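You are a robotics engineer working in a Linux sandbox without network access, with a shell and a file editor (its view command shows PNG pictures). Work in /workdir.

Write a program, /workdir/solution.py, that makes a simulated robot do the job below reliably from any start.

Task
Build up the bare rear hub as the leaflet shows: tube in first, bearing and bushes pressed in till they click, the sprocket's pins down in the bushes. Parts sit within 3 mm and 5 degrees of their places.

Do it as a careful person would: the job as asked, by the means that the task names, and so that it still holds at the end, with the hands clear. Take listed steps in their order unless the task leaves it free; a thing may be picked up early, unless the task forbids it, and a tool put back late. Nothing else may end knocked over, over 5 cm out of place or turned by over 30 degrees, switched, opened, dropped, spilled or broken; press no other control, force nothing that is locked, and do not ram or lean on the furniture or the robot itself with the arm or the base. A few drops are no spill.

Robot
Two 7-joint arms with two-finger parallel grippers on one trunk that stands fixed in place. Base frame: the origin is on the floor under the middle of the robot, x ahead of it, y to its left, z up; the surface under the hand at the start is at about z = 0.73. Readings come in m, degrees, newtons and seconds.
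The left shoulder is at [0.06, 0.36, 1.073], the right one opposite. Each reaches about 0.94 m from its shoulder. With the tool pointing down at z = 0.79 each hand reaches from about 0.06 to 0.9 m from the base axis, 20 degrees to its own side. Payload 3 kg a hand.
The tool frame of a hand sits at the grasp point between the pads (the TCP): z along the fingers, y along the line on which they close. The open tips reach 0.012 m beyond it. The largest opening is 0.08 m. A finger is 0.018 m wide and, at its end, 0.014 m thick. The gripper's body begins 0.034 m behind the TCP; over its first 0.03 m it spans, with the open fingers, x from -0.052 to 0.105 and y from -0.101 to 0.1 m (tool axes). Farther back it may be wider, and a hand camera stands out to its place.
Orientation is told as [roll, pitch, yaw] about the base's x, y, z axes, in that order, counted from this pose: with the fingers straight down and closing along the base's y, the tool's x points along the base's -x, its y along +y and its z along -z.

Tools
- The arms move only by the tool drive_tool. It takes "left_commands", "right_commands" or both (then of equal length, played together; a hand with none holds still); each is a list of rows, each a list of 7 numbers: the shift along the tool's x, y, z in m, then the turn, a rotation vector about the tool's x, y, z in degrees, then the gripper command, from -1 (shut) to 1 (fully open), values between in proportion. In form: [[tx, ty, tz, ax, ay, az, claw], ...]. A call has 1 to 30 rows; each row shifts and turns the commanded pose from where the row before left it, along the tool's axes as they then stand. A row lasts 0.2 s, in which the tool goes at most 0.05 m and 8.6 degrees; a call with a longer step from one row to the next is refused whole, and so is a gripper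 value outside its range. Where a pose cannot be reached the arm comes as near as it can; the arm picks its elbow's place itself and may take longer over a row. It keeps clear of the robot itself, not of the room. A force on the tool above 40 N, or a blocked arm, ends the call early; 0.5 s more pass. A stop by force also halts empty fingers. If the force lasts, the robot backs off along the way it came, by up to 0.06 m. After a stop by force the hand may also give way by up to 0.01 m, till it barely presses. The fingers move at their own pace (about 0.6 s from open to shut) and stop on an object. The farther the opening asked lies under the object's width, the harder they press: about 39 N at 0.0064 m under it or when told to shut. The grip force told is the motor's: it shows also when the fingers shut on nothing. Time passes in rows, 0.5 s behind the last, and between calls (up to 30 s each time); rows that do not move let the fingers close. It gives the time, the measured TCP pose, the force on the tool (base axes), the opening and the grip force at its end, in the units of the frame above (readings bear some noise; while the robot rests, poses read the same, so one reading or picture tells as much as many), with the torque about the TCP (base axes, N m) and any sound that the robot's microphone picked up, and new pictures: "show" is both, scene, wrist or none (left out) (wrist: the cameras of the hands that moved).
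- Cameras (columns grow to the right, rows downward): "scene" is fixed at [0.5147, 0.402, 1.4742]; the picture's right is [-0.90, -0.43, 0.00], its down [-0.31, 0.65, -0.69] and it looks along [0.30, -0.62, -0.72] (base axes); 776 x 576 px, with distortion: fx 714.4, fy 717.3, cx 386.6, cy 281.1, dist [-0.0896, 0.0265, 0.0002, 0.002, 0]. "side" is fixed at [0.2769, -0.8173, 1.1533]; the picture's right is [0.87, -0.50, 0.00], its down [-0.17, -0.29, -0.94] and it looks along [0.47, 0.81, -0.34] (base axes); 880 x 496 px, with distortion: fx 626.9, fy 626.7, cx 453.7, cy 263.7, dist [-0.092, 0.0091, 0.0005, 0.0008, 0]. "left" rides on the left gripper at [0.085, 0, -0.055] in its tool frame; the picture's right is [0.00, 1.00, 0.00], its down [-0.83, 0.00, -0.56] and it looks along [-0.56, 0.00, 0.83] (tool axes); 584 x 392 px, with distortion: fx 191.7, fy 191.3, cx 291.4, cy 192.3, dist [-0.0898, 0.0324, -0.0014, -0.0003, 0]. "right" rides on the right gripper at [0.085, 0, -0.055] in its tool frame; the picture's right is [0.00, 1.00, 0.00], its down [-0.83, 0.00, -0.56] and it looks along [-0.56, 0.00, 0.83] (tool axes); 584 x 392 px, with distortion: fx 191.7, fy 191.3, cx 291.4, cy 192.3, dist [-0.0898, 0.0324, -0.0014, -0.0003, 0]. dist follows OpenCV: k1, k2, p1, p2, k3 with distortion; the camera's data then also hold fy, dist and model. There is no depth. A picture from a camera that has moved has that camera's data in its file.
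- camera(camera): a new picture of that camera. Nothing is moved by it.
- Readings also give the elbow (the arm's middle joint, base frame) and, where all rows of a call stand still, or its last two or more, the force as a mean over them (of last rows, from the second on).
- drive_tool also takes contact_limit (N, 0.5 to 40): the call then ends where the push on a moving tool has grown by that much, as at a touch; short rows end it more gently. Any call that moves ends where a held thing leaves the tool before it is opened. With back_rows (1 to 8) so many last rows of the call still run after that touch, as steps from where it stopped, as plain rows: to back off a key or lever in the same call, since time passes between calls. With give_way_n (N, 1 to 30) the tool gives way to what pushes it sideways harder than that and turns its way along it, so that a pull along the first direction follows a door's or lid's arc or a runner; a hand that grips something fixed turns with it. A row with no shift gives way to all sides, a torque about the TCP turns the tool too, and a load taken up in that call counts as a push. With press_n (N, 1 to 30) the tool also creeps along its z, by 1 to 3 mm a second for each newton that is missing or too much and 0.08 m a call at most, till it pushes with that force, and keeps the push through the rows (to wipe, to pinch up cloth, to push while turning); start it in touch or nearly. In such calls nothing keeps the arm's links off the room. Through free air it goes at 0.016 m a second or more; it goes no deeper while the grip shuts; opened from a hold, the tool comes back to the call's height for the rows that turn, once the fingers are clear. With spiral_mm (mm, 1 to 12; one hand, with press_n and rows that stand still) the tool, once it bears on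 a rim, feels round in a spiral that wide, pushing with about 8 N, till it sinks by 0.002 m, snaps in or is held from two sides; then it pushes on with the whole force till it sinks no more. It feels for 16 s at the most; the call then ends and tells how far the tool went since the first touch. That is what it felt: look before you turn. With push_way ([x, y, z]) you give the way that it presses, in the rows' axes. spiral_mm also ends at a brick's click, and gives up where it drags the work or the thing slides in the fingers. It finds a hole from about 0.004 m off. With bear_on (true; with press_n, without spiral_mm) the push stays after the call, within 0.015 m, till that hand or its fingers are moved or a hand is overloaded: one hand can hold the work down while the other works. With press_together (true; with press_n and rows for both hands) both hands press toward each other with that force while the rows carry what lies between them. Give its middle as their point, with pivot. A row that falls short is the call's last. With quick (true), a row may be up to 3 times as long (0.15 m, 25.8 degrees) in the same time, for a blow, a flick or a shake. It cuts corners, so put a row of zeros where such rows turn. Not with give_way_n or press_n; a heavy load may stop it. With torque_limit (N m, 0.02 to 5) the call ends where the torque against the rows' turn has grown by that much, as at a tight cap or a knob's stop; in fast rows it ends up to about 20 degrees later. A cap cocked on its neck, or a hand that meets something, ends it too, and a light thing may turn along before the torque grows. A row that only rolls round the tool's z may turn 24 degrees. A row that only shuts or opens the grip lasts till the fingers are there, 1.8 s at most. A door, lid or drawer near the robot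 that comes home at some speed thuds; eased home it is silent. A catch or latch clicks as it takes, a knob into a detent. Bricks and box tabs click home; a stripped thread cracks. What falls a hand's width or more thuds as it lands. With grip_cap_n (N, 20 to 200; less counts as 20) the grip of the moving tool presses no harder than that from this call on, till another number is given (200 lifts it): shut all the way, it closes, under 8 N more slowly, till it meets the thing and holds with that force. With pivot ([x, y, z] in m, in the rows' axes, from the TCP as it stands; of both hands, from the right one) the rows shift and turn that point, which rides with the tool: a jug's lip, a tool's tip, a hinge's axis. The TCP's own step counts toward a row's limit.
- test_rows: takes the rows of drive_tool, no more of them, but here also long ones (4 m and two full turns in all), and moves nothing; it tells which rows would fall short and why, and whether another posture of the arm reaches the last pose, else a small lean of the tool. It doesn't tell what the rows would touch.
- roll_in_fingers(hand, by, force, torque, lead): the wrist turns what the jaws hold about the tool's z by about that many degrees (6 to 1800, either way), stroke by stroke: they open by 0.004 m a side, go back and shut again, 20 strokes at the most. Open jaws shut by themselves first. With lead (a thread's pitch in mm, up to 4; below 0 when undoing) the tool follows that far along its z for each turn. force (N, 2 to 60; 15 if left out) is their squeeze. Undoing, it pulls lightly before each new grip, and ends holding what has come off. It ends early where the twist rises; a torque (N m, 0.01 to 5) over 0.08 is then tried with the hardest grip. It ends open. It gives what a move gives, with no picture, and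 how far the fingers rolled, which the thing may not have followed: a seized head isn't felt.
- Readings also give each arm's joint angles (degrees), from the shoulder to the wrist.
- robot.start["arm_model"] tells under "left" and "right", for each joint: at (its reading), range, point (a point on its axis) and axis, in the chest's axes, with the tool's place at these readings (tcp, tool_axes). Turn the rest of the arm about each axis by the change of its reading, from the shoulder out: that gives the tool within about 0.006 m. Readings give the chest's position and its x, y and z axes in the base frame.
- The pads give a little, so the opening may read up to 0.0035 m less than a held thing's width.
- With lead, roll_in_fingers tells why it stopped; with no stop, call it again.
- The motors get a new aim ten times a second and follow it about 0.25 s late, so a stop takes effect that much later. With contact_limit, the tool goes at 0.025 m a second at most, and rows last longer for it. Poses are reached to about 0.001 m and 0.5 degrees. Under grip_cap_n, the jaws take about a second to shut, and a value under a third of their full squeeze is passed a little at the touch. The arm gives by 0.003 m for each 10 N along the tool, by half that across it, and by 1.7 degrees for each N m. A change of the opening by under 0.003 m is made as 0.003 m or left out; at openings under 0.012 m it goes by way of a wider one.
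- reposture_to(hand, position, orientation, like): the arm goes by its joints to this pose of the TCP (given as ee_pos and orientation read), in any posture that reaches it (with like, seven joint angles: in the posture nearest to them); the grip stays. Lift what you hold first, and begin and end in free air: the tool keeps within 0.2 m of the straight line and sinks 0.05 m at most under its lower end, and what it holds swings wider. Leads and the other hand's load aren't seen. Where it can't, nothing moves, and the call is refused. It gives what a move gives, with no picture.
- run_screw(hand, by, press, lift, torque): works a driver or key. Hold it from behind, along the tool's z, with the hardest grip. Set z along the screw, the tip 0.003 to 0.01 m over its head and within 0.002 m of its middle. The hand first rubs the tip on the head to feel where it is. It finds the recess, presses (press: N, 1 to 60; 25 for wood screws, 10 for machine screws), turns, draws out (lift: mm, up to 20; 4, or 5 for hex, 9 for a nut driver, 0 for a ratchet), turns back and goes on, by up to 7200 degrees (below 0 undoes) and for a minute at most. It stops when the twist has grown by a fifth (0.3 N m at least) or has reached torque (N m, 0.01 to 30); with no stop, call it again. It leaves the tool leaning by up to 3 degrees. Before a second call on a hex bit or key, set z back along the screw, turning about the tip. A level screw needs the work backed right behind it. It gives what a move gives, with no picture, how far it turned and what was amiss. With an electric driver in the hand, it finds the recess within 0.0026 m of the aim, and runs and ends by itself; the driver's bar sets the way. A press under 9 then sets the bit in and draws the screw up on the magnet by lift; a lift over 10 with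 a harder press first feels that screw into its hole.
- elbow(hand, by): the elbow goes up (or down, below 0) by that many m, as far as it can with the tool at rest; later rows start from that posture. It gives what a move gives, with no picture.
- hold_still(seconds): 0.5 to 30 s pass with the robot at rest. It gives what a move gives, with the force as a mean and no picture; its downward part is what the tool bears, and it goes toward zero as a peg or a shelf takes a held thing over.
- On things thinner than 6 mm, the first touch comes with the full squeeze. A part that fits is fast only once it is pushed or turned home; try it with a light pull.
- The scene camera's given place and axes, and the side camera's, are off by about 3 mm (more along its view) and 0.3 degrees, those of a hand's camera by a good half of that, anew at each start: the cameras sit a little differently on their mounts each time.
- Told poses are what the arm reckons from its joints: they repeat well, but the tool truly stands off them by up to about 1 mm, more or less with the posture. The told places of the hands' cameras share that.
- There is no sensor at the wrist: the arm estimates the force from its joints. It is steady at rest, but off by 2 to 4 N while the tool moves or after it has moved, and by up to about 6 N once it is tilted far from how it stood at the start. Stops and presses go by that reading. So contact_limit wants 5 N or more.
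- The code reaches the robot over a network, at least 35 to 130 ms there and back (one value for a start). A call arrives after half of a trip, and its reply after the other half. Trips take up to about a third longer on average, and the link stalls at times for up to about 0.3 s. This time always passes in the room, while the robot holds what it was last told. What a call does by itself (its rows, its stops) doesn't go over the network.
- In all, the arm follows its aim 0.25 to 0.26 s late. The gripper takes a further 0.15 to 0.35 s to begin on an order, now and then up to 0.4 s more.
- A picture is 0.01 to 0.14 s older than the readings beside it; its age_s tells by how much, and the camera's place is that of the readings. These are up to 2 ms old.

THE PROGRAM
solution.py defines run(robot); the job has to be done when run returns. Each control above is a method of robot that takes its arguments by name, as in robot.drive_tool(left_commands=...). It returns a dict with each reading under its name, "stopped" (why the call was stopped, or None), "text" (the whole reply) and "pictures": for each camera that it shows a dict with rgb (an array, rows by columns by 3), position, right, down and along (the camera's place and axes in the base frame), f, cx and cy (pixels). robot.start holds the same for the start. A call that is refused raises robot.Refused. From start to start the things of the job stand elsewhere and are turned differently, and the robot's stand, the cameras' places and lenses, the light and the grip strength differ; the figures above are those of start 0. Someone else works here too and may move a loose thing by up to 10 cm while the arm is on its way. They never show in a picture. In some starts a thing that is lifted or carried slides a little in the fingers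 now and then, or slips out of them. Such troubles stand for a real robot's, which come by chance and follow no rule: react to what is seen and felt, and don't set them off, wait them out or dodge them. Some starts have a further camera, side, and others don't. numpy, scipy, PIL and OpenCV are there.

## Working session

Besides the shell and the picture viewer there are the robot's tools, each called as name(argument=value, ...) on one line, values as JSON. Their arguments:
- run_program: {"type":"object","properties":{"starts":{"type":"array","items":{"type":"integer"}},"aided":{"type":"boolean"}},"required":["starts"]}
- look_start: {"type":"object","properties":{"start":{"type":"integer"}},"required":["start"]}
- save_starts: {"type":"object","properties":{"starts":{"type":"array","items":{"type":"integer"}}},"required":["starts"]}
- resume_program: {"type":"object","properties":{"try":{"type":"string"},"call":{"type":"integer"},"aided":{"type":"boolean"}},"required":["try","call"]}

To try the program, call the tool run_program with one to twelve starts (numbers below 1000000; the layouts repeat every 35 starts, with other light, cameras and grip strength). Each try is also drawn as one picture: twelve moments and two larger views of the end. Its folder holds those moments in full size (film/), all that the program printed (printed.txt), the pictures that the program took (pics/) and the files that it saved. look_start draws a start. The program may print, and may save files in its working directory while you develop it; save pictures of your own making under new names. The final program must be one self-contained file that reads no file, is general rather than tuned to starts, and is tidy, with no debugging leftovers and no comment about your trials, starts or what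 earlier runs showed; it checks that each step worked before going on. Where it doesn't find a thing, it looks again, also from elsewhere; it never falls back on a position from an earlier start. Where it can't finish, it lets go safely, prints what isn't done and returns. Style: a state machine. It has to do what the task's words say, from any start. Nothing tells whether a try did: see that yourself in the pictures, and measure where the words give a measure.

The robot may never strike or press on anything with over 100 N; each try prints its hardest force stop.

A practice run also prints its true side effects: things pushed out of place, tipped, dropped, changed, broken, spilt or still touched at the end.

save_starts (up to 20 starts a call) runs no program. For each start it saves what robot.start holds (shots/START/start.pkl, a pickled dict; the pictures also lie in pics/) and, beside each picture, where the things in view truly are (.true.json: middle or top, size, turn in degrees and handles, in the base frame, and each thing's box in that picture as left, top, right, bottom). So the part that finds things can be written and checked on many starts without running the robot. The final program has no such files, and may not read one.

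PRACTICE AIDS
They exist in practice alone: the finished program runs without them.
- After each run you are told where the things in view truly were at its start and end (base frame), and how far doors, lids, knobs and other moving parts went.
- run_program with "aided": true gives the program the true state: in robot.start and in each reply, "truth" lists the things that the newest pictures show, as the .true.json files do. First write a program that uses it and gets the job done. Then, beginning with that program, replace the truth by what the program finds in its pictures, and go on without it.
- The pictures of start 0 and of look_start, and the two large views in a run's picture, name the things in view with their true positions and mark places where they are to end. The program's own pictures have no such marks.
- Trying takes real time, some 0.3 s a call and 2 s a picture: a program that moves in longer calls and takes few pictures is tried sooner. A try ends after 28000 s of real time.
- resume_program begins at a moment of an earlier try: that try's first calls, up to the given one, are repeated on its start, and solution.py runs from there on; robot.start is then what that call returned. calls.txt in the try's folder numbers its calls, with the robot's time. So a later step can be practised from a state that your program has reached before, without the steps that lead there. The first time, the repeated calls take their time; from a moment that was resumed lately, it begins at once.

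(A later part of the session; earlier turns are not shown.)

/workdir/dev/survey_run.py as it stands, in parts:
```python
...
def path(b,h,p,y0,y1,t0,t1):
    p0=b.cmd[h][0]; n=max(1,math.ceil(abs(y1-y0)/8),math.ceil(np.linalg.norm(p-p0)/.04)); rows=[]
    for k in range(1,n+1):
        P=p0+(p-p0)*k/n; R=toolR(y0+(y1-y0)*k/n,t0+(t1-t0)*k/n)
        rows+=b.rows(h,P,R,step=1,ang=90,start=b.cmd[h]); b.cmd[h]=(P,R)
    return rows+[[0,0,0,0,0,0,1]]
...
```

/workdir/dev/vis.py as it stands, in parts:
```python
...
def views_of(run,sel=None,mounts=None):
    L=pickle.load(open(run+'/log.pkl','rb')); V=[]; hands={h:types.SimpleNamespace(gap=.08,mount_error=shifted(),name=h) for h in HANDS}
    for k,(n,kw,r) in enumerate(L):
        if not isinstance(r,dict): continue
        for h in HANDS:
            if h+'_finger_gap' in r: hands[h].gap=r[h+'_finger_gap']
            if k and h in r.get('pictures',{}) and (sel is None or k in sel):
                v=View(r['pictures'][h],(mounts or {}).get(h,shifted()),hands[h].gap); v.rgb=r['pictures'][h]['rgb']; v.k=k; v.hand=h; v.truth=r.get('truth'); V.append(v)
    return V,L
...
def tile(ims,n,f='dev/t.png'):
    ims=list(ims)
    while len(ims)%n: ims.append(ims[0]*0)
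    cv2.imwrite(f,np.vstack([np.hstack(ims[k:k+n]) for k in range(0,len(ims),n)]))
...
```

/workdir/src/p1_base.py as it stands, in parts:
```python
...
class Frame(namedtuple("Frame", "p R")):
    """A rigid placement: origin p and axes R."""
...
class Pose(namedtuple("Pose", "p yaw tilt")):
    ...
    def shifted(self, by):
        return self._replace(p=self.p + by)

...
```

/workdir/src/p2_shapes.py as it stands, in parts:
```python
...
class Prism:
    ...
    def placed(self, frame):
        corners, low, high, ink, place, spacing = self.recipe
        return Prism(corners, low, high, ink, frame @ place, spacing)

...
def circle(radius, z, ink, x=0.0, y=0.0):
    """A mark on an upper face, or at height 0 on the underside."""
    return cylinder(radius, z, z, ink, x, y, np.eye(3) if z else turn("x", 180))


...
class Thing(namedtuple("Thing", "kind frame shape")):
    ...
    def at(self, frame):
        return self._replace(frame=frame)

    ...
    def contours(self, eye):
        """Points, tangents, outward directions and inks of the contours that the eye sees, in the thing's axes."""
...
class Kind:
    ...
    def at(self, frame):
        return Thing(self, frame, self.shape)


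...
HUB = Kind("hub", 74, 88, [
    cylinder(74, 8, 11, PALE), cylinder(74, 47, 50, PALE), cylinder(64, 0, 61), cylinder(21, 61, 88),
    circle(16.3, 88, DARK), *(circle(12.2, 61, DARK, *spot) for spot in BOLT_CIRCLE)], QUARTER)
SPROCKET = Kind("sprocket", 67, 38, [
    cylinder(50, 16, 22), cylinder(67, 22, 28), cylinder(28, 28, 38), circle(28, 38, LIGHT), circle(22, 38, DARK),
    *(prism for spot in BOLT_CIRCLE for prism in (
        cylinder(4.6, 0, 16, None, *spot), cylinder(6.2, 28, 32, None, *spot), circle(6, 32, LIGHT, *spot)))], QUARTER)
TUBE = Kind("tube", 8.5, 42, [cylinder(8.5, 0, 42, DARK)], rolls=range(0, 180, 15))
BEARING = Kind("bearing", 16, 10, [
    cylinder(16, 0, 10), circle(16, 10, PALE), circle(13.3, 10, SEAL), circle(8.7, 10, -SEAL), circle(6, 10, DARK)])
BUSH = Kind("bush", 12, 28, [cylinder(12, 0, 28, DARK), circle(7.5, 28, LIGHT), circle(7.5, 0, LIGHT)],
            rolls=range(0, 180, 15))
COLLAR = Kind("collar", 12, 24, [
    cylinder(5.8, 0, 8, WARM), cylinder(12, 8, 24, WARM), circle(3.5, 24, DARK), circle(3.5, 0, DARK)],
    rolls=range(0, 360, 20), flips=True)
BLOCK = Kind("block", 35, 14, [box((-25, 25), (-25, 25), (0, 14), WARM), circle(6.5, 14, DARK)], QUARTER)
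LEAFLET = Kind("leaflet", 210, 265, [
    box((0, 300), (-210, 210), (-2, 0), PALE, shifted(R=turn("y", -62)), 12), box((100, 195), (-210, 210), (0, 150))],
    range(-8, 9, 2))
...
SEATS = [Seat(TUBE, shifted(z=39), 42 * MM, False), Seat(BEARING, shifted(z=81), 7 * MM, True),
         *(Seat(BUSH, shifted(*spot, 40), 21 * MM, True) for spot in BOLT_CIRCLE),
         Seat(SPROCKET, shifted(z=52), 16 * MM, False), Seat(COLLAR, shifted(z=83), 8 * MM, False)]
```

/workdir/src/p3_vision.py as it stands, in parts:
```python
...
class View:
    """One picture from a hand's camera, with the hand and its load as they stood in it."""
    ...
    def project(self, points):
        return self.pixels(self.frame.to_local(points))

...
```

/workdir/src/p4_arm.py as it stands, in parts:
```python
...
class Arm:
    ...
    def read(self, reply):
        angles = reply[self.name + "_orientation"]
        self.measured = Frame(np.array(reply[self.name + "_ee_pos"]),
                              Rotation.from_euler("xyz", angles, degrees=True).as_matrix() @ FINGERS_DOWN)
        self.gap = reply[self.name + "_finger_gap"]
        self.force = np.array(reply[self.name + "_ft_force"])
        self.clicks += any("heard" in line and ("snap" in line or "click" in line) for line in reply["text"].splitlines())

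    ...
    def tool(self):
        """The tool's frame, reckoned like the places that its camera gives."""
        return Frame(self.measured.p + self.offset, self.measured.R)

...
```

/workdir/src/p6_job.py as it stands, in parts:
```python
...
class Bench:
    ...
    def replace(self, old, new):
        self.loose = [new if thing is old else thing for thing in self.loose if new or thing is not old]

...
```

```bash
cd /workdir && head -c 15000 runs/009_start22/diag.txt
```

```text
begin #0 t0 
survey #2 t8 
    lea[ 876. -164.  863.] hub[ 759. -179.  774.] spr[ 592. -191.  749.] blo[ 776. -319.  737.] tub[960. 492. 739.] bea[777.  13. 735.] col[ 667. -396.  742.] bus[ 660. -328.  744.] bus[676. -33. 744.] bus[603. 113. 744.] bus[797. 121. 744.]
choose #12 t45 right
  !! Setback('the tube is out of reach')
recover #12 t45 right
survey #12 t45 right
    lea[ 877. -163.  863.] hub[ 760. -179.  774.] spr[ 592. -191.  749.] blo[ 776. -320.  737.] bea[777.  13. 735.] col[ 667. -396.  742.] bus[796. 123. 744.] bus[674. -32. 744.] bus[604. 113. 744.] bus[ 660. -329.  744.] tub[753. -48. 751.]
choose #22 t92 right
calibrate #22 t93 right
    #30 fit calibrate hub q0.79 err[-0.5  0.2 -0.3] tilt0
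approach #30 t122 right tube [752.6 -47.8 751. ] c12.8 y165 t15 [ 0.  0. 39.]
    #34 relocate tube q0.55 [750.1 -50.  751. ] err[-0.9  0.  -0. ] tilt0
grasp #34 t134 right tube [750.1 -50.  751. ] c10.8 y165 t15 [ 0.  0. 39.]
    #36 relocate tube q0.52 [750. -50. 751.] err[-1.  0. -0.] tilt0
    #38 r 12 {'contact_limit': 8} [748.7 -48.7 767. ] F [-0.1, -0.8, 2.0] g 0.0409 
    #40 fit grasp tube q0.44 err[-1.4  0.7 -0. ] tilt1 load [-8.6  0.4 36.7] up15.1
carry #41 t148 right
    #43 fit check_load tube q0.34 err[-1.1  0.1  0.6] tilt0 load [-8.3  0.5 36.7] up15.1
    #43 fit check_load tube q0.43 err[-2.4  0.1 -0.8] tilt0 load [-10.    0.4  37.8] up15.4
    #43 relocate_hub hub q0.82 [ 758.5 -179.8  774.1] err[-0.5  0.2  0.1] tilt0
align #43 t155 right
    #45 fit check_load tube q0.17 err[-2.6 -0.8 -0.9] tilt0 load [-10.1   0.4  37.8] up15.4
    #45 fit check_load tube q0.30 err[ 0.5 -0.8  0.2] tilt0 load [-3.5  0.4 38.2] up5.9
    #45 relocate_hub hub q0.83 [ 758.4 -179.9  774.2] err[-0.6  0.1  0.2] tilt0
insert #45 t160 right reach16.6 y180 t15
    #46 r 9 {'contact_limit': 8} [ 752.5 -177.7  856.1] F [0.7, 1.1, 1.0] g 0.016 
    #47 r 4 {'contact_limit': 8} [ 752.1 -178.6  853.1] F [0.0, 1.7, 0.3] g 0.016 
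    #48 r 3 {'contact_limit': 8} [ 752.2 -179.   850.8] F [-0.3, 1.5, 1.2] g 0.016 
    #49 r 20 {'contact_limit': 8} [ 752.1 -179.1  848.2] F [-0.1, 0.5, 1.9] g 0.016 stopped in row 9 (right hand): the force on the tool changed by as muc
    #50 r 2 {'press_n': 10, 'spiral_mm': 4} [ 755.9 -179.1  832.4] F [-0.9, -0.4, 1.9] g 0.016 stopped in row 2 (right hand): it sank and bears again, or is held fro
inspect #52 t189 right
    #54 relocate_hub hub q0.75 [ 758.5 -180.1  774.1] err[-0.5 -0.1  0.1] tilt0
    #54 fit inspect tube q0.18 err[ 0.5 -0.1 18.8] tilt0
choose #54 t191 right
approach #54 t193 right bearing [775.   12.2 735. ] c1.9 y195 t20 [ 0.  0. 81.]
    #57 relocate bearing q0.80 [775.5  12.  735. ] err[-0.5  0.   0. ] tilt0
grasp #57 t201 right bearing [775.5  12.  735. ] c1.9 y195 t20 [ 0.  0. 81.]
    #59 relocate bearing q0.82 [775.2  12.3 735.1] err[-0.8  0.3  0.1] tilt0
    #61 r 12 {'contact_limit': 8} [775.5  12.4 749.5] F [0.5, -1.5, 2.0] g 0.0561 
    #63 fit grasp bearing q0.69 err[-0.8  0.6  0. ] tilt0 load [-6.8 -0.1 18.8] up20.0
carry #64 t214 right
    #66 fit check_load bearing q0.65 err[-0.9  0.6 -0.2] tilt0 load [-6.7 -0.1 18.8] up20.1
    #66 fit check_load bearing q0.68 err[-1.   0.6 -0.1] tilt0 load [-7.  -0.1 18.7] up21.7
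    #66 relocate_hub hub q0.82 [ 758.4 -179.6  774.1] err[-0.6  0.4  0.1] tilt0
align #66 t218 right
    #68 fit check_load bearing q0.59 err[-0.3  0.1 -0.3] tilt0 load [-6.8 -0.  18.8] up20.1
    #68 fit check_load bearing q0.61 err[-0.3  0.2 -0.2] tilt0 load [-6.9 -0.1 18.6] up21.6
    #68 relocate_hub hub q0.84 [ 758.4 -179.7  774.2] err[-0.6  0.3  0.2] tilt0
insert #68 t223 right reach4.1 y165 t20
    #69 r 5 {'contact_limit': 8} [ 758.8 -178.7  845.2] F [0.5, -0.3, 2.1] g 0.0307 
    #70 r 3 {'contact_limit': 8} [ 758.1 -178.8  842. ] F [0.2, 0.5, 1.0] g 0.0307 
    #71 r 2 {'contact_limit': 8} [ 758.4 -178.7  840.7] F [-0.1, 0.7, 1.3] g 0.0307 
    #72 r 8 {'contact_limit': 8} [ 758.5 -178.8  832.6] F [0.8, 0.5, 0.9] g 0.0307 
inspect #74 t231 right
    #76 relocate_hub hub q0.74 [ 758.8 -179.7  774. ] err[-0.2  0.3  0. ] tilt0
    #76 fit inspect bearing q0.72 err[-0.2  0.4  0.4] tilt0
press #76 t234 right
    #79 r 6 {'contact_limit': 8} [ 764.6 -180.5  838.5] F [0.4, 1.3, 2.0] g 0.0 
    #80 r 8 {'press_n': 26} [ 764.9 -180.2  835.8] F [-10.0, -2.8, 25.9] g 0.0 
inspect #83 t245 right
    #85 relocate_hub hub q0.75 [ 758.8 -179.8  774. ] err[-0.2  0.2  0. ] tilt0
    #85 fit inspect bearing q0.67 err[-0.2  0.3  1.5] tilt0
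press #85 t247 right
    #88 r 6 {'contact_limit': 8} [ 764.9 -179.7  839.5] F [-0.2, 1.4, 1.7] g 0.0 
    #89 r 8 {'press_n': 30} [ 765.2 -179.5  835.1] F [-11.2, -1.7, 29.3] g 0.0  heard: snap
inspect #92 t258 right
    #94 relocate_hub hub q0.73 [ 758.6 -179.9  774. ] err[-0.4  0.1  0. ] tilt0
    #94 fit inspect bearing q0.69 err[-0.5  0.2  0.6] tilt0
choose #94 t261 right
approach #94 t267 right bush [603.8 112.8 744. ] c4.2 y195 t15 [ -0. -40.  40.]
    #97 relocate bush q0.80 [600.5 113.1 744. ] err[-1.5  0.1 -0. ] tilt0
grasp #97 t278 right bush [600.5 113.1 744. ] c4.2 y195 t15 [ -0. -40.  40.]
    #99 relocate bush q0.81 [600.3 113.1 744. ] err[-1.7  0.1 -0. ] tilt0
    #101 r 12 {'contact_limit': 8} [599.8 113.8 756.4] F [-1.0, -0.5, 0.9] g 0.0473 
    #103 fit grasp bush q0.55 err[-2.1  0.4 -0.1] tilt1 load [-6.6 -0.1 26.5] up14.9
carry #104 t292 right
    #106 fit check_load bush q0.54 err[-1.4  0.9 -0.2] tilt1 load [-6.9 -0.1 26.5] up14.9
    #106 fit check_load bush q0.77 err[-2.7  2.  -2.4] tilt1 load [-9.1 -0.  28.3] up14.4
    #106 relocate_hub hub q0.74 [ 758.6 -179.5  774.1] err[-0.4  0.5  0.1] tilt0
align #106 t298 right
    #108 fit check_load bush q0.64 err[-2.7  2.1 -2.8] tilt1 load [-9.  -0.  28.2] up14.4
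    #108 fit check_load bush q0.65 err[-2.4  1.8 -2.4] tilt1 load [-8.4 -0.  28. ] up13.9
    #108 relocate_hub hub q0.73 [ 758.5 -179.6  774.3] err[-0.5  0.4  0.3] tilt0
insert #108 t303 right reach14.3 y135 t14
    #109 r 4 {'contact_limit': 8} [ 789.  -206.4  828.4] F [-1.2, -0.2, 0.9] g 0.0231 
    #110 r 4 {'contact_limit': 8} [ 788.9 -207.4  825.4] F [-0.1, -0.5, 1.7] g 0.0231 
    #111 r 3 {'contact_limit': 8} [ 788.3 -207.3  822.9] F [1.2, -0.8, 0.6] g 0.0231 
    #112 r 17 {'contact_limit': 8} [ 788.3 -207.2  815.8] F [0.4, -0.8, 1.1] g 0.0231 stopped in row 12 (right hand): the force on the tool changed by as mu
    #113 r 2 {'press_n': 10, 'spiral_mm': 4} [ 787.1 -206.7  804.1] F [1.4, 0.6, 2.5] g 0.0231 stopped in row 2 (right hand): it sank and bears again, or is held fro
inspect #115 t325 right
    #117 relocate_hub hub q0.65 [ 758.3 -179.8  774.1] err[-0.7  0.2  0.1] tilt0
    #117 fit inspect bush q0.74 err[-0.  -0.6  1.8] tilt0
press #117 t328 right
    #120 r 6 {'contact_limit': 8} [ 791.  -210.2  815.9] F [-0.3, 2.3, 1.7] g 0.0 
    #121 r 8 {'press_n': 26} [ 791.  -209.9  812.1] F [-10.0, -1.7, 25.3] g 0.0  heard: snap
inspect #124 t338 right
    #126 relocate_hub hub q0.65 [ 758.7 -179.5  774.1] err[-0.3  0.5  0.1] tilt0
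    #126 fit inspect bush q0.75 err[ 0.4 -0.4  1.4] tilt0
choose #126 t342 right
approach #126 t347 right bush [672.8 -32.6 744. ] c4.7 y165 t15 [-40.   0.  40.]
    #129 relocate bush q0.82 [673.2 -32.4 744. ] err[-0.8 -0.4 -0. ] tilt0
grasp #129 t356 right bush [673.2 -32.4 744. ] c4.7 y165 t15 [-40.   0.  40.]
    #131 relocate bush q0.81 [673.  -32.1 744. ] err[-1.  -0.1  0. ] tilt0
    #133 r 12 {'contact_limit': 8} [672.9 -30.7 756.4] F [0.7, 0.1, 1.5] g 0.0498 
    #135 fit grasp bush q0.55 err[-1.4  0.2 -0.1] tilt0 load [-7.1 -0.1 26.3] up14.8
carry #136 t370 right
    #138 fit check_load bush q0.50 err[-0.   1.1 -0.2] tilt0 load [-7.4 -0.1 26.3] up14.8
    #138 fit check_load bush q0.77 err[ 1.3  2.4 -2.6] tilt0 load [-9.8 -0.1 28.2] up14.4
    #138 relocate_hub hub q0.76 [ 759.1 -180.2  774.1] err[ 0.1 -0.2  0.1] tilt0
align #138 t381 right
    #140 fit check_load bush q0.62 err[ 2.4  2.4 -3.2] tilt1 load [-9.7 -0.1 28.2] up14.3
    #140 fit check_load bush q0.63 err[ 2.2  2.2 -2.9] tilt1 load [-9.4 -0.  28. ] up14.3
    #140 relocate_hub hub q0.74 [ 759.2 -180.1  774.4] err[ 0.2 -0.1  0.4] tilt0
insert #140 t386 right reach14.4 y45 t14
    #141 r 4 {'contact_limit': 8} [ 729.4 -209.6  828.4] F [1.4, 1.8, 1.1] g 0.0227 
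    #142 r 4 {'contact_limit': 8} [ 729.5 -209.3  825. ] F [1.5, 2.0, 1.6] g 0.0227 
    #143 r 3 {'contact_limit': 8} [ 729.9 -209.2  823.1] F [0.0, 0.4, 1.4] g 0.0227 
    #144 r 18 {'contact_limit': 8} [ 730.7 -208.5  815.1] F [3.8, 2.2, 2.4] g 0.0227 stopped in row 15 (right hand): the force on the tool changed by as mu
inspect #146 t401 right
    #148 relocate_hub hub q0.68 [ 759.6 -179.8  774.1] err[0.6 0.2 0.1] tilt0
    #148 fit inspect bush q0.36 err[-3.3 -2.5  7. ] tilt23
press #148 t404 right
    #151 r 6 {'contact_limit': 8} [ 727.1 -212.1  834.3] F [0.1, 2.0, 0.6] g 0.0 
    #152 r 8 {'press_n': 26} [ 727.2 -212.8  826.5] F [-9.3, -1.0, 24.5] g 0.0 
inspect #155 t416 right
    #157 relocate_hub hub q0.69 [ 759.5 -179.7  774. ] err[0.5 0.3 0. ] tilt0
    #157 fit inspect bush q0.38 err[-1.4 -1.4  4.6] tilt19
press #157 t419 right
    #160 r 6 {'contact_limit': 8} [ 727.9 -211.8  830.7] F [0.5, 0.6, 1.7] g 0.0 
    #161 r 8 {'press_n': 30} [ 727.7 -210.7  825.6] F [-13.7, -2.9, 29.2] g 0.0 
inspect #164 t431 right
    #166 relocate_hub hub q0.71 [ 759.4 -179.7  774.1] err[-0.6  0.3  0.1] tilt0
    #166 fit inspect bush q0.45 err[-1.5 -0.4  4. ] tilt18
press #166 t434 right
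    #169 r 6 {'contact_limit': 8} [ 727.5 -211.8  829.5] F [-1.7, -0.2, -0.8] g 0.0 
    #170 r 8 {'press_n': 30} [ 727.7 -211.1  824.5] F [-15.4, -1.2, 29.7] g 0.0 
inspect #173 t445 right
    #175 relocate_hub hub q0.72 [ 759.9 -179.3  774.1] err[-0.1  0.7  0.1] tilt0
    #175 fit inspect bush q0.48 err[-0.9 -0.   4.2] tilt17
  !! Setback('the bush does not go home')
recover #175 t448 right
survey #175 t448 right
    lea[ 876. -165.  863.] hub[ 760. -180.  774.] spr[ 590. -192.  749.] blo[ 776. -320.  737.] col[ 667. -397.  742.] bus[798. 122. 744.] bus[ 661. -330.  744.]
choose #186 t492 right
approach #186 t497 right bush [ 660.7 -329.9  744. ] c5.0 y105 t15 [-40.   0.  40.]
    #189 relocate bush q0.80 [ 659.5 -328.8  744. ] err[ 0.5  0.2 -0. ] tilt0
grasp #189 t517 right bush [ 659.5 -328.8  744. ] c5.0 y105 t15 [-40.   0.  40.]
    #191 relocate bush q0.35 [ 659.5 -328.8  744. ] err[-53.5   1.2  -0. ] tilt0
  !! Setback('the bush is not where it was')
recover #191 t520 right
survey #192 t521 right
    lea[ 876. -163.  863.] hub[ 760. -180.  774.] spr[ 591. -192.  749.] blo[ 776. -321.  737.] bus[ 714. -331.  744.] bus[798. 122. 744.] col[ 668. -398.  742.] bus[962. 244. 742.]
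choose #203 t561 right
approach #203 t565 right bush [ 713.5 -330.7  744. ] c3.9 y105 t15 [-40.   0.  40.]
    #205 relocate bush q0.80 [ 713.5 -330.1  744. ] err[ 0.5 -0.1 -0. ] tilt0
grasp #205 t581 right bush [ 713.5 -330.1  744. ] c3.9 y105 t15 [-40.   0.  40.]
    #207 relocate bush q0.79 [ 713.1 -330.   744. ] err[0.1 0.  0. ] tilt0
    #209 r 12 {'contact_limit': 8} [ 713.9 -327.5  758.9] F [0.4, -0.3, 1.0] g 0.047 
    #211 fit grasp bush q0.71 err[-0.3  1.7 -0.1] tilt0 load [-8.1 -0.1 28.8] up15.2
carry #212 t593 right
  !! Setback('the right arm fell short of its goal')
recover #215 t599 right
survey #215 t599 right
    #223 fit check_load bush q0.59 err[-1.3 -0.6 -1. ] tilt5 load [-8.1 -0.1 28.8] up15.2
    #223 fit check_load bush q0.68 err[-2.2 -0.7 -2.5] tilt5 load [-9.4 -0.  29.9] up14.9
    #225 fit check_load bush q0.56 err[-1.9  0.  -0.7] tilt5 load [-8.1 -0.  28.8] up15.2
    #225 fit check_load bush q0.59 err[-2.5 -0.  -1.6] tilt5 load [-9.  -0.  29.5] up15.1
    lea[ 877. -163.  863.] hub[ 761. -181.  774.] spr[ 592. -192.  749.] blo[ 776. -322.  737.] bus[798. 122. 744.] col[ 667. -398.  742.]
choose #226 t643 right
carry #226 t643 right
    #228 fit check_load bush q0.70 err[ 1.6  1.8 -1.7] tilt0 load [-8.4 -0.  28.9] up15.2
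    #228 fit check_load bush q0.79 err[ 2.3  2.5 -3.1] tilt0 load [-9.7 -0.  30. ] up14.9
    #228 relocate_hub hub q0.74 [ 759.3 -180.2  774. ] err[-0.7 -0.2 -0. ] tilt0
align #228 t663 right
    #231 r 2 {} [ 730.7 -209.1  825.7] F [-0.4, 0.1, 7.6] g 0.0231  heard: snap
  !! Setback('the right arm fell short of its goal')
recover #231 t671 right
survey #232 t673 right
    #240 fit check_load bush q0.42 err[-2.1 -0.1 -2.4] tilt11 load [-8.1  0.  28.8] up15.2
    #240 fit check_load bush q0.70 err[-2.5 -0.1 -2.8] tilt11 load [-7.3  0.1 29.3] up9.5
    #242 fit check_load bush q0.66 err[-2.6  0.3 -2.8] tilt11 load [-7.3  0.1 29.3] up9.5
    #242 fit check_load bush q0.66 err[-2.6  0.3 -2.8] tilt11 load [-7.3  0.1 29.4] up9.4
    lea[ 876. -164.  863.] hub[ 760. -180.  774.] spr[ 592. -192.  749.] blo[ 775. -320.  737.] bus[799. 122. 744.] col[ 667. -397.  742.]
choose #243 t733 right
carry #243 t733 right
    #246 fit check_load bush q0.75 err[ 1.6 -2.6 -2.9] tilt1 load [-7.4  0.1 29.3] up9.5
    #246 fit check_load bush q0.76 err[ 1.5 -2.5 -2.7] tilt1 load [-7.1  0.1 29.2] up9.3
    #246 relocate_hub hub q0.71 [ 759.5 -180.7  774. ] err[-0.5 -0.7  0. ] tilt0
align #246 t763 right
    #248 fit check_load bush q0.57 err[ 2.3 -1.7 -2.8] tilt1 load [-7.5  0.1 29.3] up9.5
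    #248 fit check_load bush q0.58 err[ 2.3 -1.7 -2.6] tilt1 load [-7.5  0.1 29.2] up9.8
    #248 relocate_hub hub q0.70 [ 759.5 -180.6  774. ] err[-0.5 -0.6  0. ] tilt0
insert #248 t768 right reach15.3 y-30 t10
    #249 r 4 {'contact_limit': 8} [ 729.2 -150.6  828.6] F [0.4, 0.7, -2.1] g 0.0231 
    #250 r 4 {'contact_limit': 8} [ 729.2 -150.8  825.5] F [0.8, 1.7, -0.6] g 0.0231 
    #251 r 3 {'contact_limit': 8} [ 729.2 -151.   823.2] F [0.6, 2.2, -1.1] g 0.0231 
    #252 r 19 {'contact_limit': 8} [ 729.2 -151.4  816.8] F [1.2, 0.1, 0.8] g 0.0231 stopped in row 11 (right hand): the force on the tool changed by as mu
    #253 r 2 {'press_n': 10, 'spiral_mm': 4} [ 732.  -151.9  803.6] F [-1.1, -1.6, 1.4] g 0.0229 stopped in row 2 (right hand): it sank and bears again, or is held fro
inspect #255 t791 right
    #257 relocate_hub hub q0.67 [ 759.3 -179.7  774.1] err[ 0.3 -0.7  0.1] tilt0
    #257 fit inspect bush q0.78 err[ 0.5 -1.  -0.6] tilt4
press #257 t793 right
    #260 r 6 {'contact_limit': 8} [ 726.  -147.8  820.1] F [-1.4, -0.9, -0.8] g 0.0 
    #261 r 8 {'press_n': 26} [ 726.8 -147.9  811.9] F [-12.5, -2.8, 26.6] g 0.0  heard: snap
inspect #264 t804 right
    #266 relocate_hub hub q0.67 [ 759.2 -179.6  774.1] err[ 0.2 -0.6  0.1] tilt0
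    #266 fit inspect bush q0.71 err[ 0.5  0.2 -0.5] tilt0
choose #266 t806 right
approach #266 t808 right bush [798.7 122.3 744. ] c26.0 y210 t40 [40.  0. 40.]
    #270 relocate bush q0.85 [796.  121.2 744. ] err[-1.   0.2 -0. ] tilt0
grasp #270 t817 right bush [796.  121.2 744. ] c25.0 y195 t40 [40.  0. 40.]
    #272 relocate bush q0.88 [795.7 121.2 744. ] err[-1.3  0.2  0. ] tilt0
    #274 r 12 {'contact_limit': 8} [795.9 122.  757.6] F [0.6, -1.7, 1.0] g 0.047 
    #276 fit grasp bush q0.50 err[-1.3 -0.1 -0. ] tilt0 load [-18.3   
```

View /workdir/runs/009_start22/film.png

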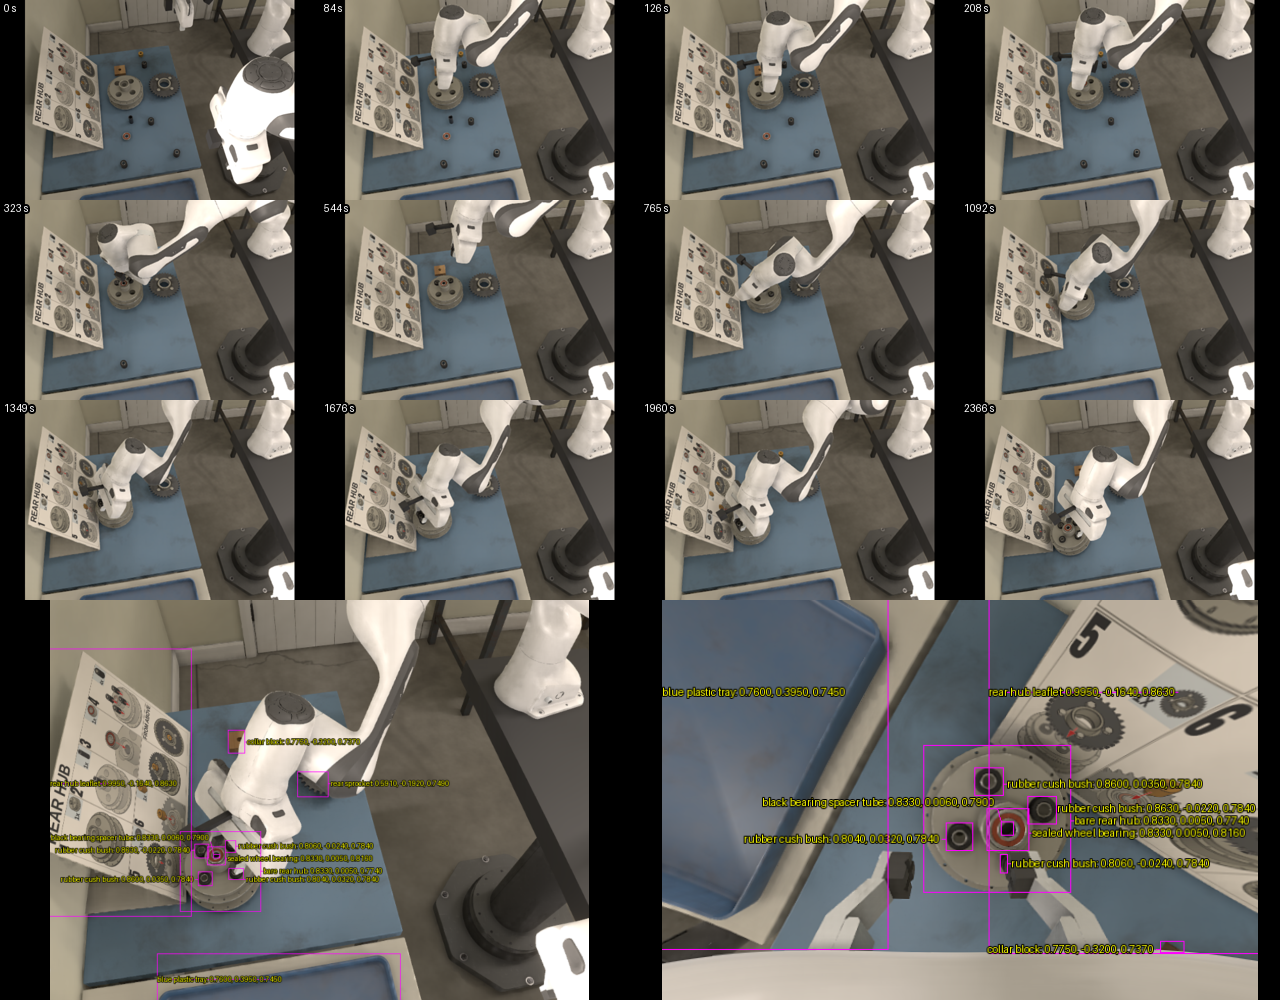

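```bash
cd /workdir && cat >> dev/vis.py <<'E'
KINDS={k.name:k for k in (HUB,SPROCKET,TUBE,BEARING,BUSH,COLLAR,BLOCK,LEAFLET)}
class Run:
    def __init__(s,name):
        s.d=glob.glob(f'/workdir/runs/{name}*')[0]; s.L=pickle.load(open(s.d+'/log.pkl','rb')); s.S=pickle.load(open(s.d+'/snaps.pkl','rb'))
    def snap(s,k,before=False):
        i=next((i for i,x in enumerate(s.S) if x[1]>=k),len(s.S)-1); return s.S[i-before]
    def view(s,k,raw=False):
        r=s.L[k][2]; h=next(iter(r['pictures'])); p=dict(r['pictures'][h]); p['rgb']=cv2.imread(f'{s.d}/pics/{k:03d}_{h}.png')[:,:,::-1].copy()
        gap=next(x[2][h+'_finger_gap'] for x in s.L[k::-1] if h+'_finger_gap' in x[2]); m,dz,_=s.snap(k,True)[3][h]
        v=View(p,shifted() if raw else Frame(*m),gap,0 if raw else dz); v.rgb=p['rgb']; v.k=k; v.hand=h; v.truth=r.get('truth'); return v
    def things(s,k,kind=None,before=False):
        sn=s.snap(k,before); T=[KINDS[n].at(Frame(p,R)) for n,p,R in sn[2]]
        T=[t._replace(shape=t.shape+[p.placed(SEATS[i].place) for i in sn[4] for p in SEATS[i].kind.shape]) if t.kind is HUB else t for t in T]
        return [t for t in T if kind in (None,t.kind)]
    def load(s,k,h,before=False):
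        n,p,R=s.snap(k,before)[3][h][2]; return KINDS[n].at(Frame(p,R))
def zoom(v,things,at=None,half=40,sc=5,others=(),gain=1.0):
    c=np.clip(v.project(things[0].middle if at is None else at).astype(int),half,v.size-half)
    im=v.rgb[c[1]-half:c[1]+half,c[0]-half:c[0]+half,::-1]; im=(255*(im/255.)**(1/gain)).astype(np.uint8)
    im=cv2.resize(im,None,fx=sc,fy=sc,interpolation=cv2.INTER_CUBIC)
    for t in things:
        for p in v.contours(t,others)[1]: cv2.circle(im,tuple(((p-c+half+.5)*sc-.5).round().astype(int).tolist()),1,(0,0,255),-1)
    cv2.putText(im,str(v.k),(3,14),0,.5,(0,255,0)); return im
E
cat > dev/t1.py <<'E'
from vis import *
R=Run('009'); ims=[]
for k0,ks in ((40,(40,45)),(103,(103,106,108)),(63,(68,))):
    ld=R.load(k0,'right')
    for k in ks:
        v=R.view(k); ims.append(zoom(v,[ld.at(v.tool@ld.frame)],half=45,sc=5,gain=1.6))
tile(ims,3)
E
python dev/t1.py; ls runs/009_start22/pics | head -20; grep -n "^align\|^insert" runs/009_start22/diag.txt | sed -n 16,18p; grep -A22 "^grasp #270" runs/009_start22/diag.txt
```

```text
000_left.json
000_left.png
000_right.json
000_right.png
000_scene.json
000_scene.png
000_side.json
000_side.png
006_left.json
006_left.png
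008_left.json
008_left.png
012_right.json
012_right.png
014_right.json
014_right.png
019_left.json
019_left.png
021_left.json
021_left.png
248:align #301 t929 right
252:insert #303 t934 right reach14.0 y135 t39
262:align #312 t985 right
grasp #270 t817 right bush [796.  121.2 744. ] c25.0 y195 t40 [40.  0. 40.]
    #272 relocate bush q0.88 [795.7 121.2 744. ] err[-1.3  0.2  0. ] tilt0
    #274 r 12 {'contact_limit': 8} [795.9 122.  757.6] F [0.6, -1.7, 1.0] g 0.047 
    #276 fit grasp bush q0.50 err[-1.3 -0.1 -0. ] tilt0 load [-18.3   0.2  21.9] up40.0
carry #277 t828 right
    #279 fit check_load bush q0.61 err[-1.3  0.6 -0.7] tilt0 load [-18.8   0.1  21.9] up39.9
    #279 fit check_load bush q0.76 err[-1.8  0.9 -3.6] tilt0 load [-20.8   0.1  23.9] up39.0
    #279 relocate_hub hub q0.77 [ 758.5 -178.7  774. ] err[-0.5  0.3  0. ] tilt0
align #279 t834 right
    #281 fit check_load bush q0.59 err[-1.4  1.2 -3.7] tilt1 load [-20.7   0.1  23.9] up39.0
    #281 fit check_load bush q0.63 err[-0.8  0.7 -4.2] tilt1 load [-19.7   0.1  25.3] up35.4
    #281 relocate_hub hub q0.75 [ 758.4 -178.7  774.1] err[-0.6  0.3  0.1] tilt0
insert #281 t837 right reach14.0 y135 t39
    #282 r 4 {'contact_limit': 8} [ 788.7 -206.5  830. ] F [1.6, 1.8, 0.2] g 0.0231 
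    #283 r 3 {'contact_limit': 8} [ 788.7 -206.3  827.1] F [2.2, 0.8, 0.6] g 0.0231 
    #284 r 3 {'contact_limit': 8} [ 788.7 -206.3  825.5] F [2.1, 1.2, 2.5] g 0.0231 
    #285 r 18 {'contact_limit': 8} [ 788.6 -206.2  825.5] F [2.1, 1.3, 1.4] g 0.0231 stopped in row 6 (right hand): the force on the tool changed by as muc
    #286 r 2 {'press_n': 10, 'spiral_mm': 4} [ 788.5 -206.7  825.2] F [2.6, -2.6, 6.3] g 0.0231 
carry #288 t881 right
    #290 fit check_load bush q0.75 err[-1.4  1.7 -3.3] tilt0 load [-20.7   0.1  23.9] up38.9
    #290 fit check_load bush q0.78 err[-1.4  1.8 -3.8] tilt0 load [-21.    0.1  24.4] up37.8
    #290 relocate_hub hub q0.78 [ 761.  -172.2  774.1] err[-1.   0.8  0.1] tilt0
align #290 t885 right[ WARN:0@0.618] global loadsave.cpp:275 findDecoder imread_('/workdir/runs/009_start22/pics/040_right.png'): can't open/read file: check file path/integrity
Traceback (most recent call last):
  File "/workdir/dev/t1.py", line 6, in <module>
    v=R.view(k); ims.append(zoom(v,[ld.at(v.tool@ld.frame)],half=45,sc=5,gain=1.6))
  File "/workdir/dev/vis.py", line 50, in view
    r=s.L[k][2]; h=next(iter(r['pictures'])); p=dict(r['pictures'][h]); p['rgb']=cv2.imread(f'{s.d}/pics/{k:03d}_{h}.png')[:,:,::-1].copy()
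                                                                                 ~~~~~~~~~~~~~~~~~~~~~~~~~~~~~~~~~~~~~~~~~^^^^^^^^^^
TypeError: 'NoneType' object is not subscriptable
```

View /workdir/dev/t.png

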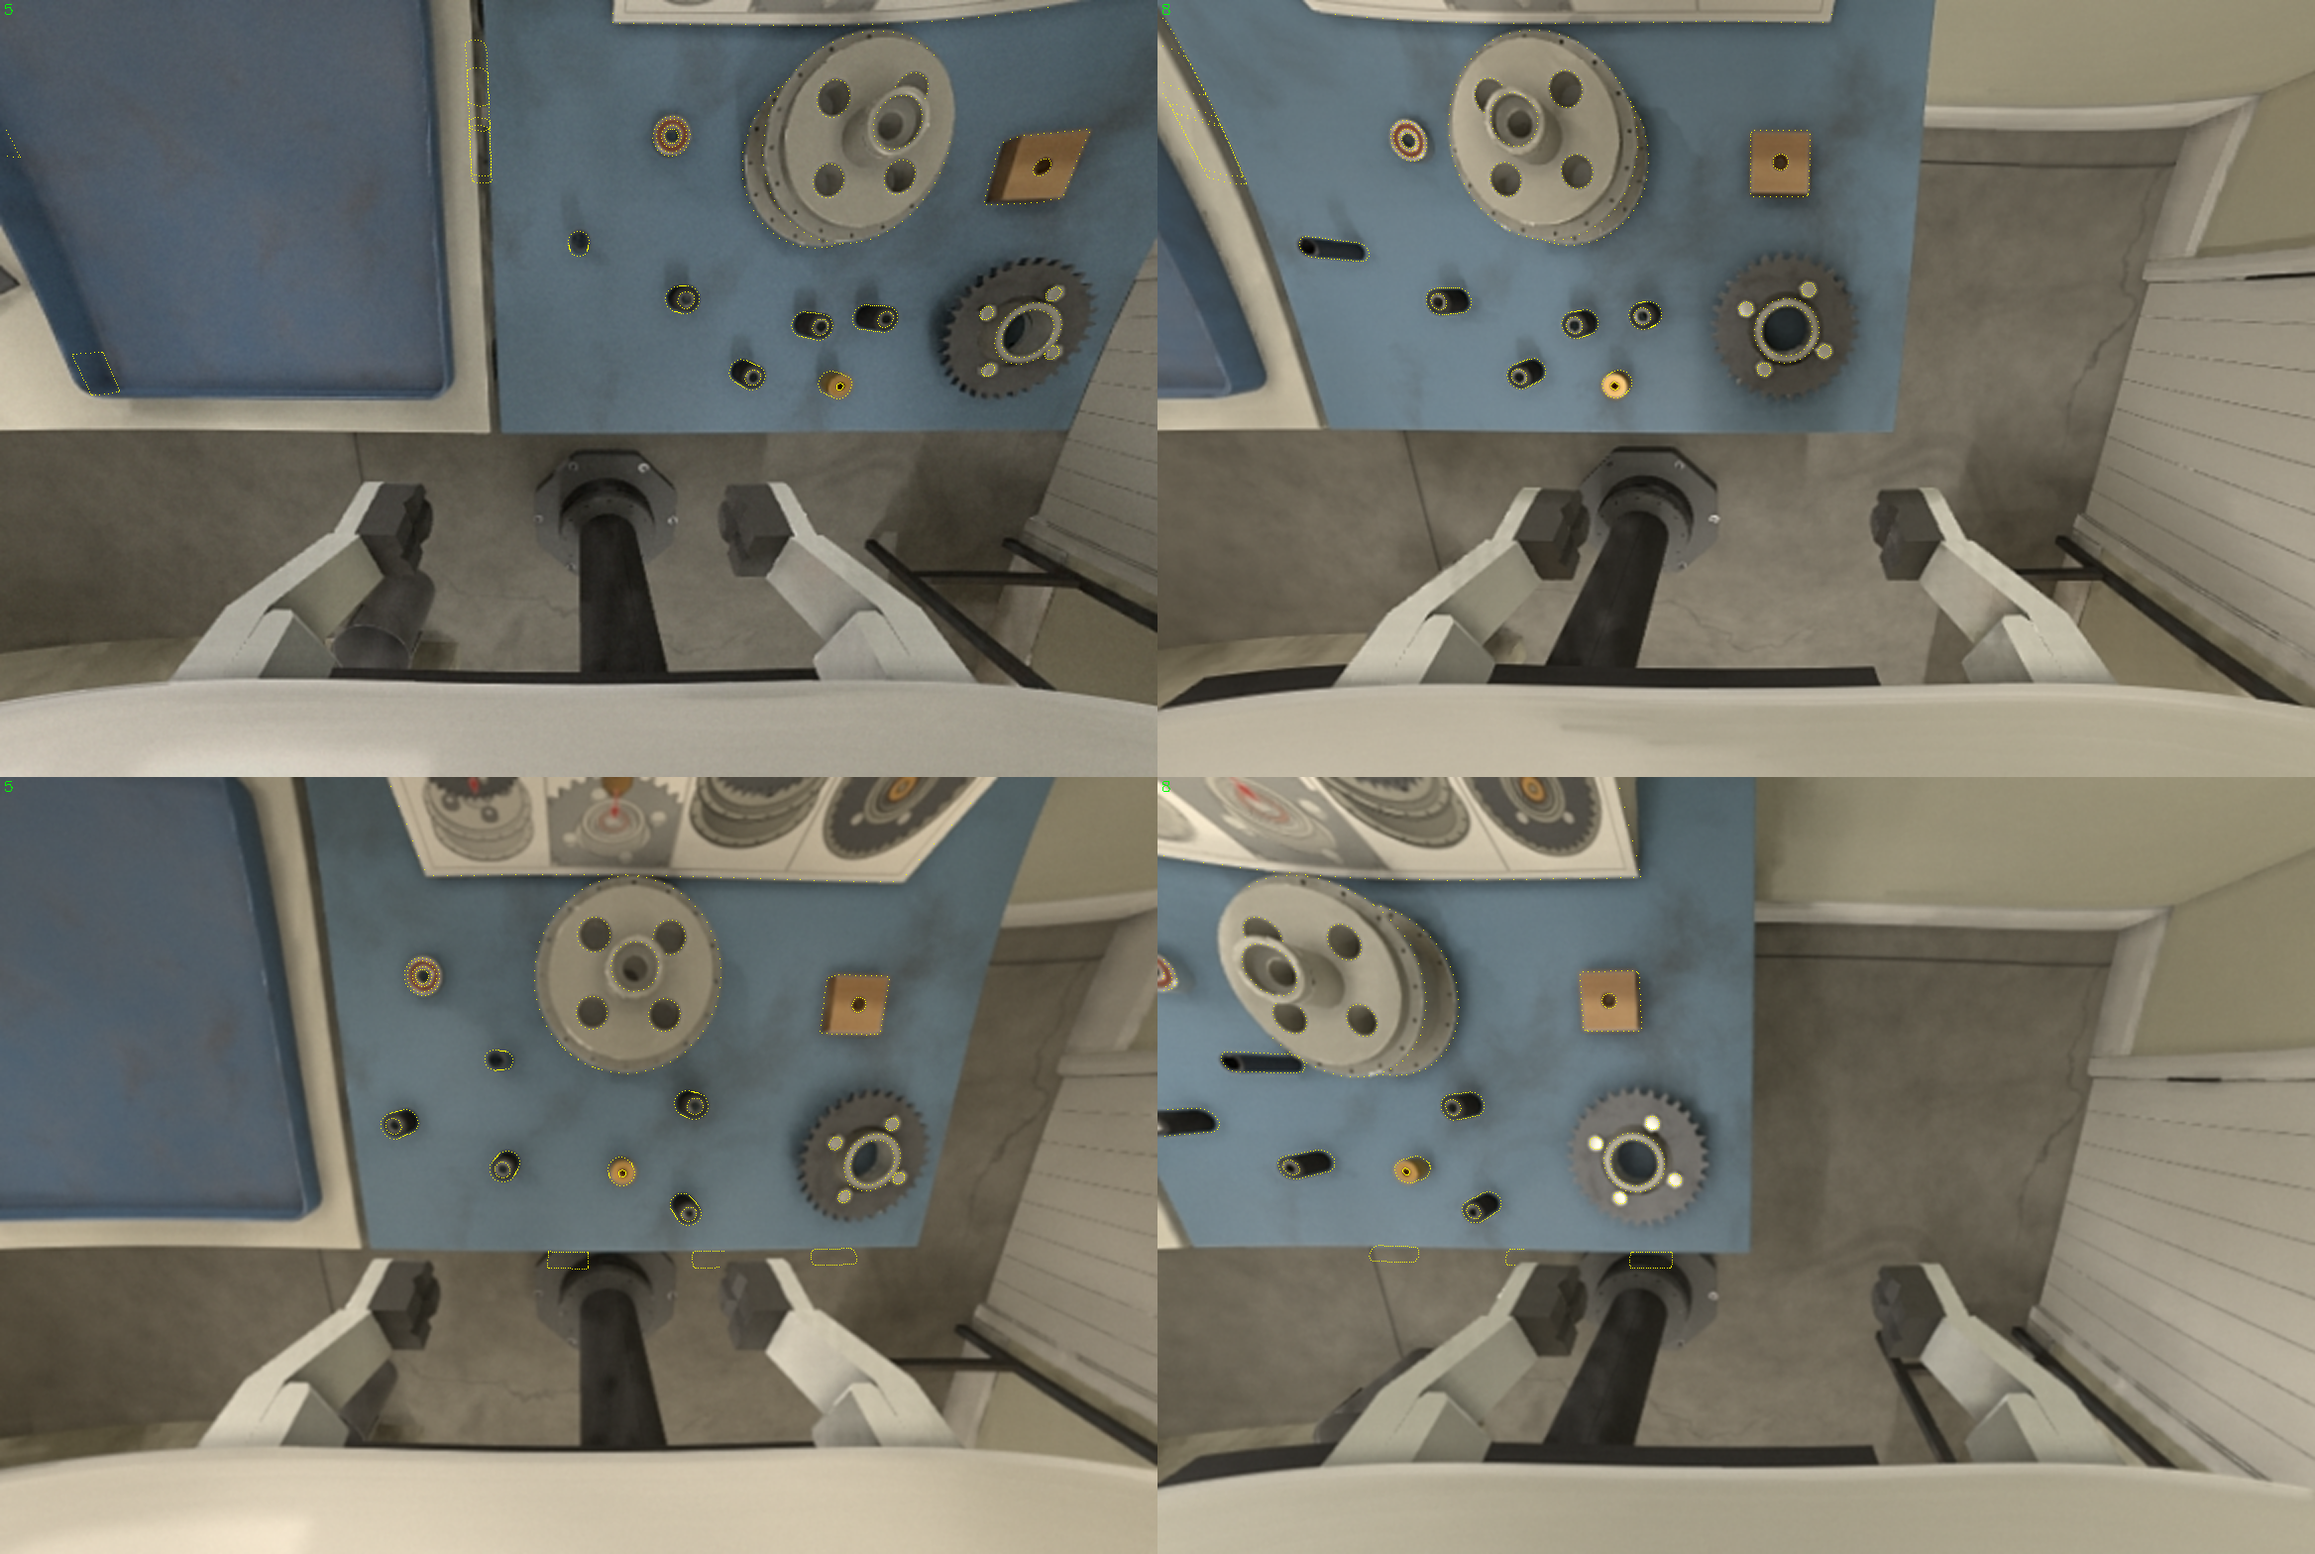

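```bash
cd /workdir && df -h . | tail -1; du -sh runs/009*; python - <<'E'
s=open('dev/vis.py').read()
s=s.replace("cv2.imread(f'{s.d}/pics/{k:03d}_{h}.png')","cv2.imread(s.F[k])")
s=s.replace("    def snap(s,k","        s.F=dict(zip([k for k,x in enumerate(s.L) if k and x[2].get('pictures')],sorted((f for f in glob.glob(s.d+'/pics/*.png') if '/000_' not in f),key=lambda f:int(os.path.basename(f).split('_')[0]))))\n    def snap(s,k")
open('dev/vis.py','w').write(s)
E
python dev/t1.py
```

```text
/dev/vda        252G  2.0G   80G   3% /
61M	runs/009_start22
```

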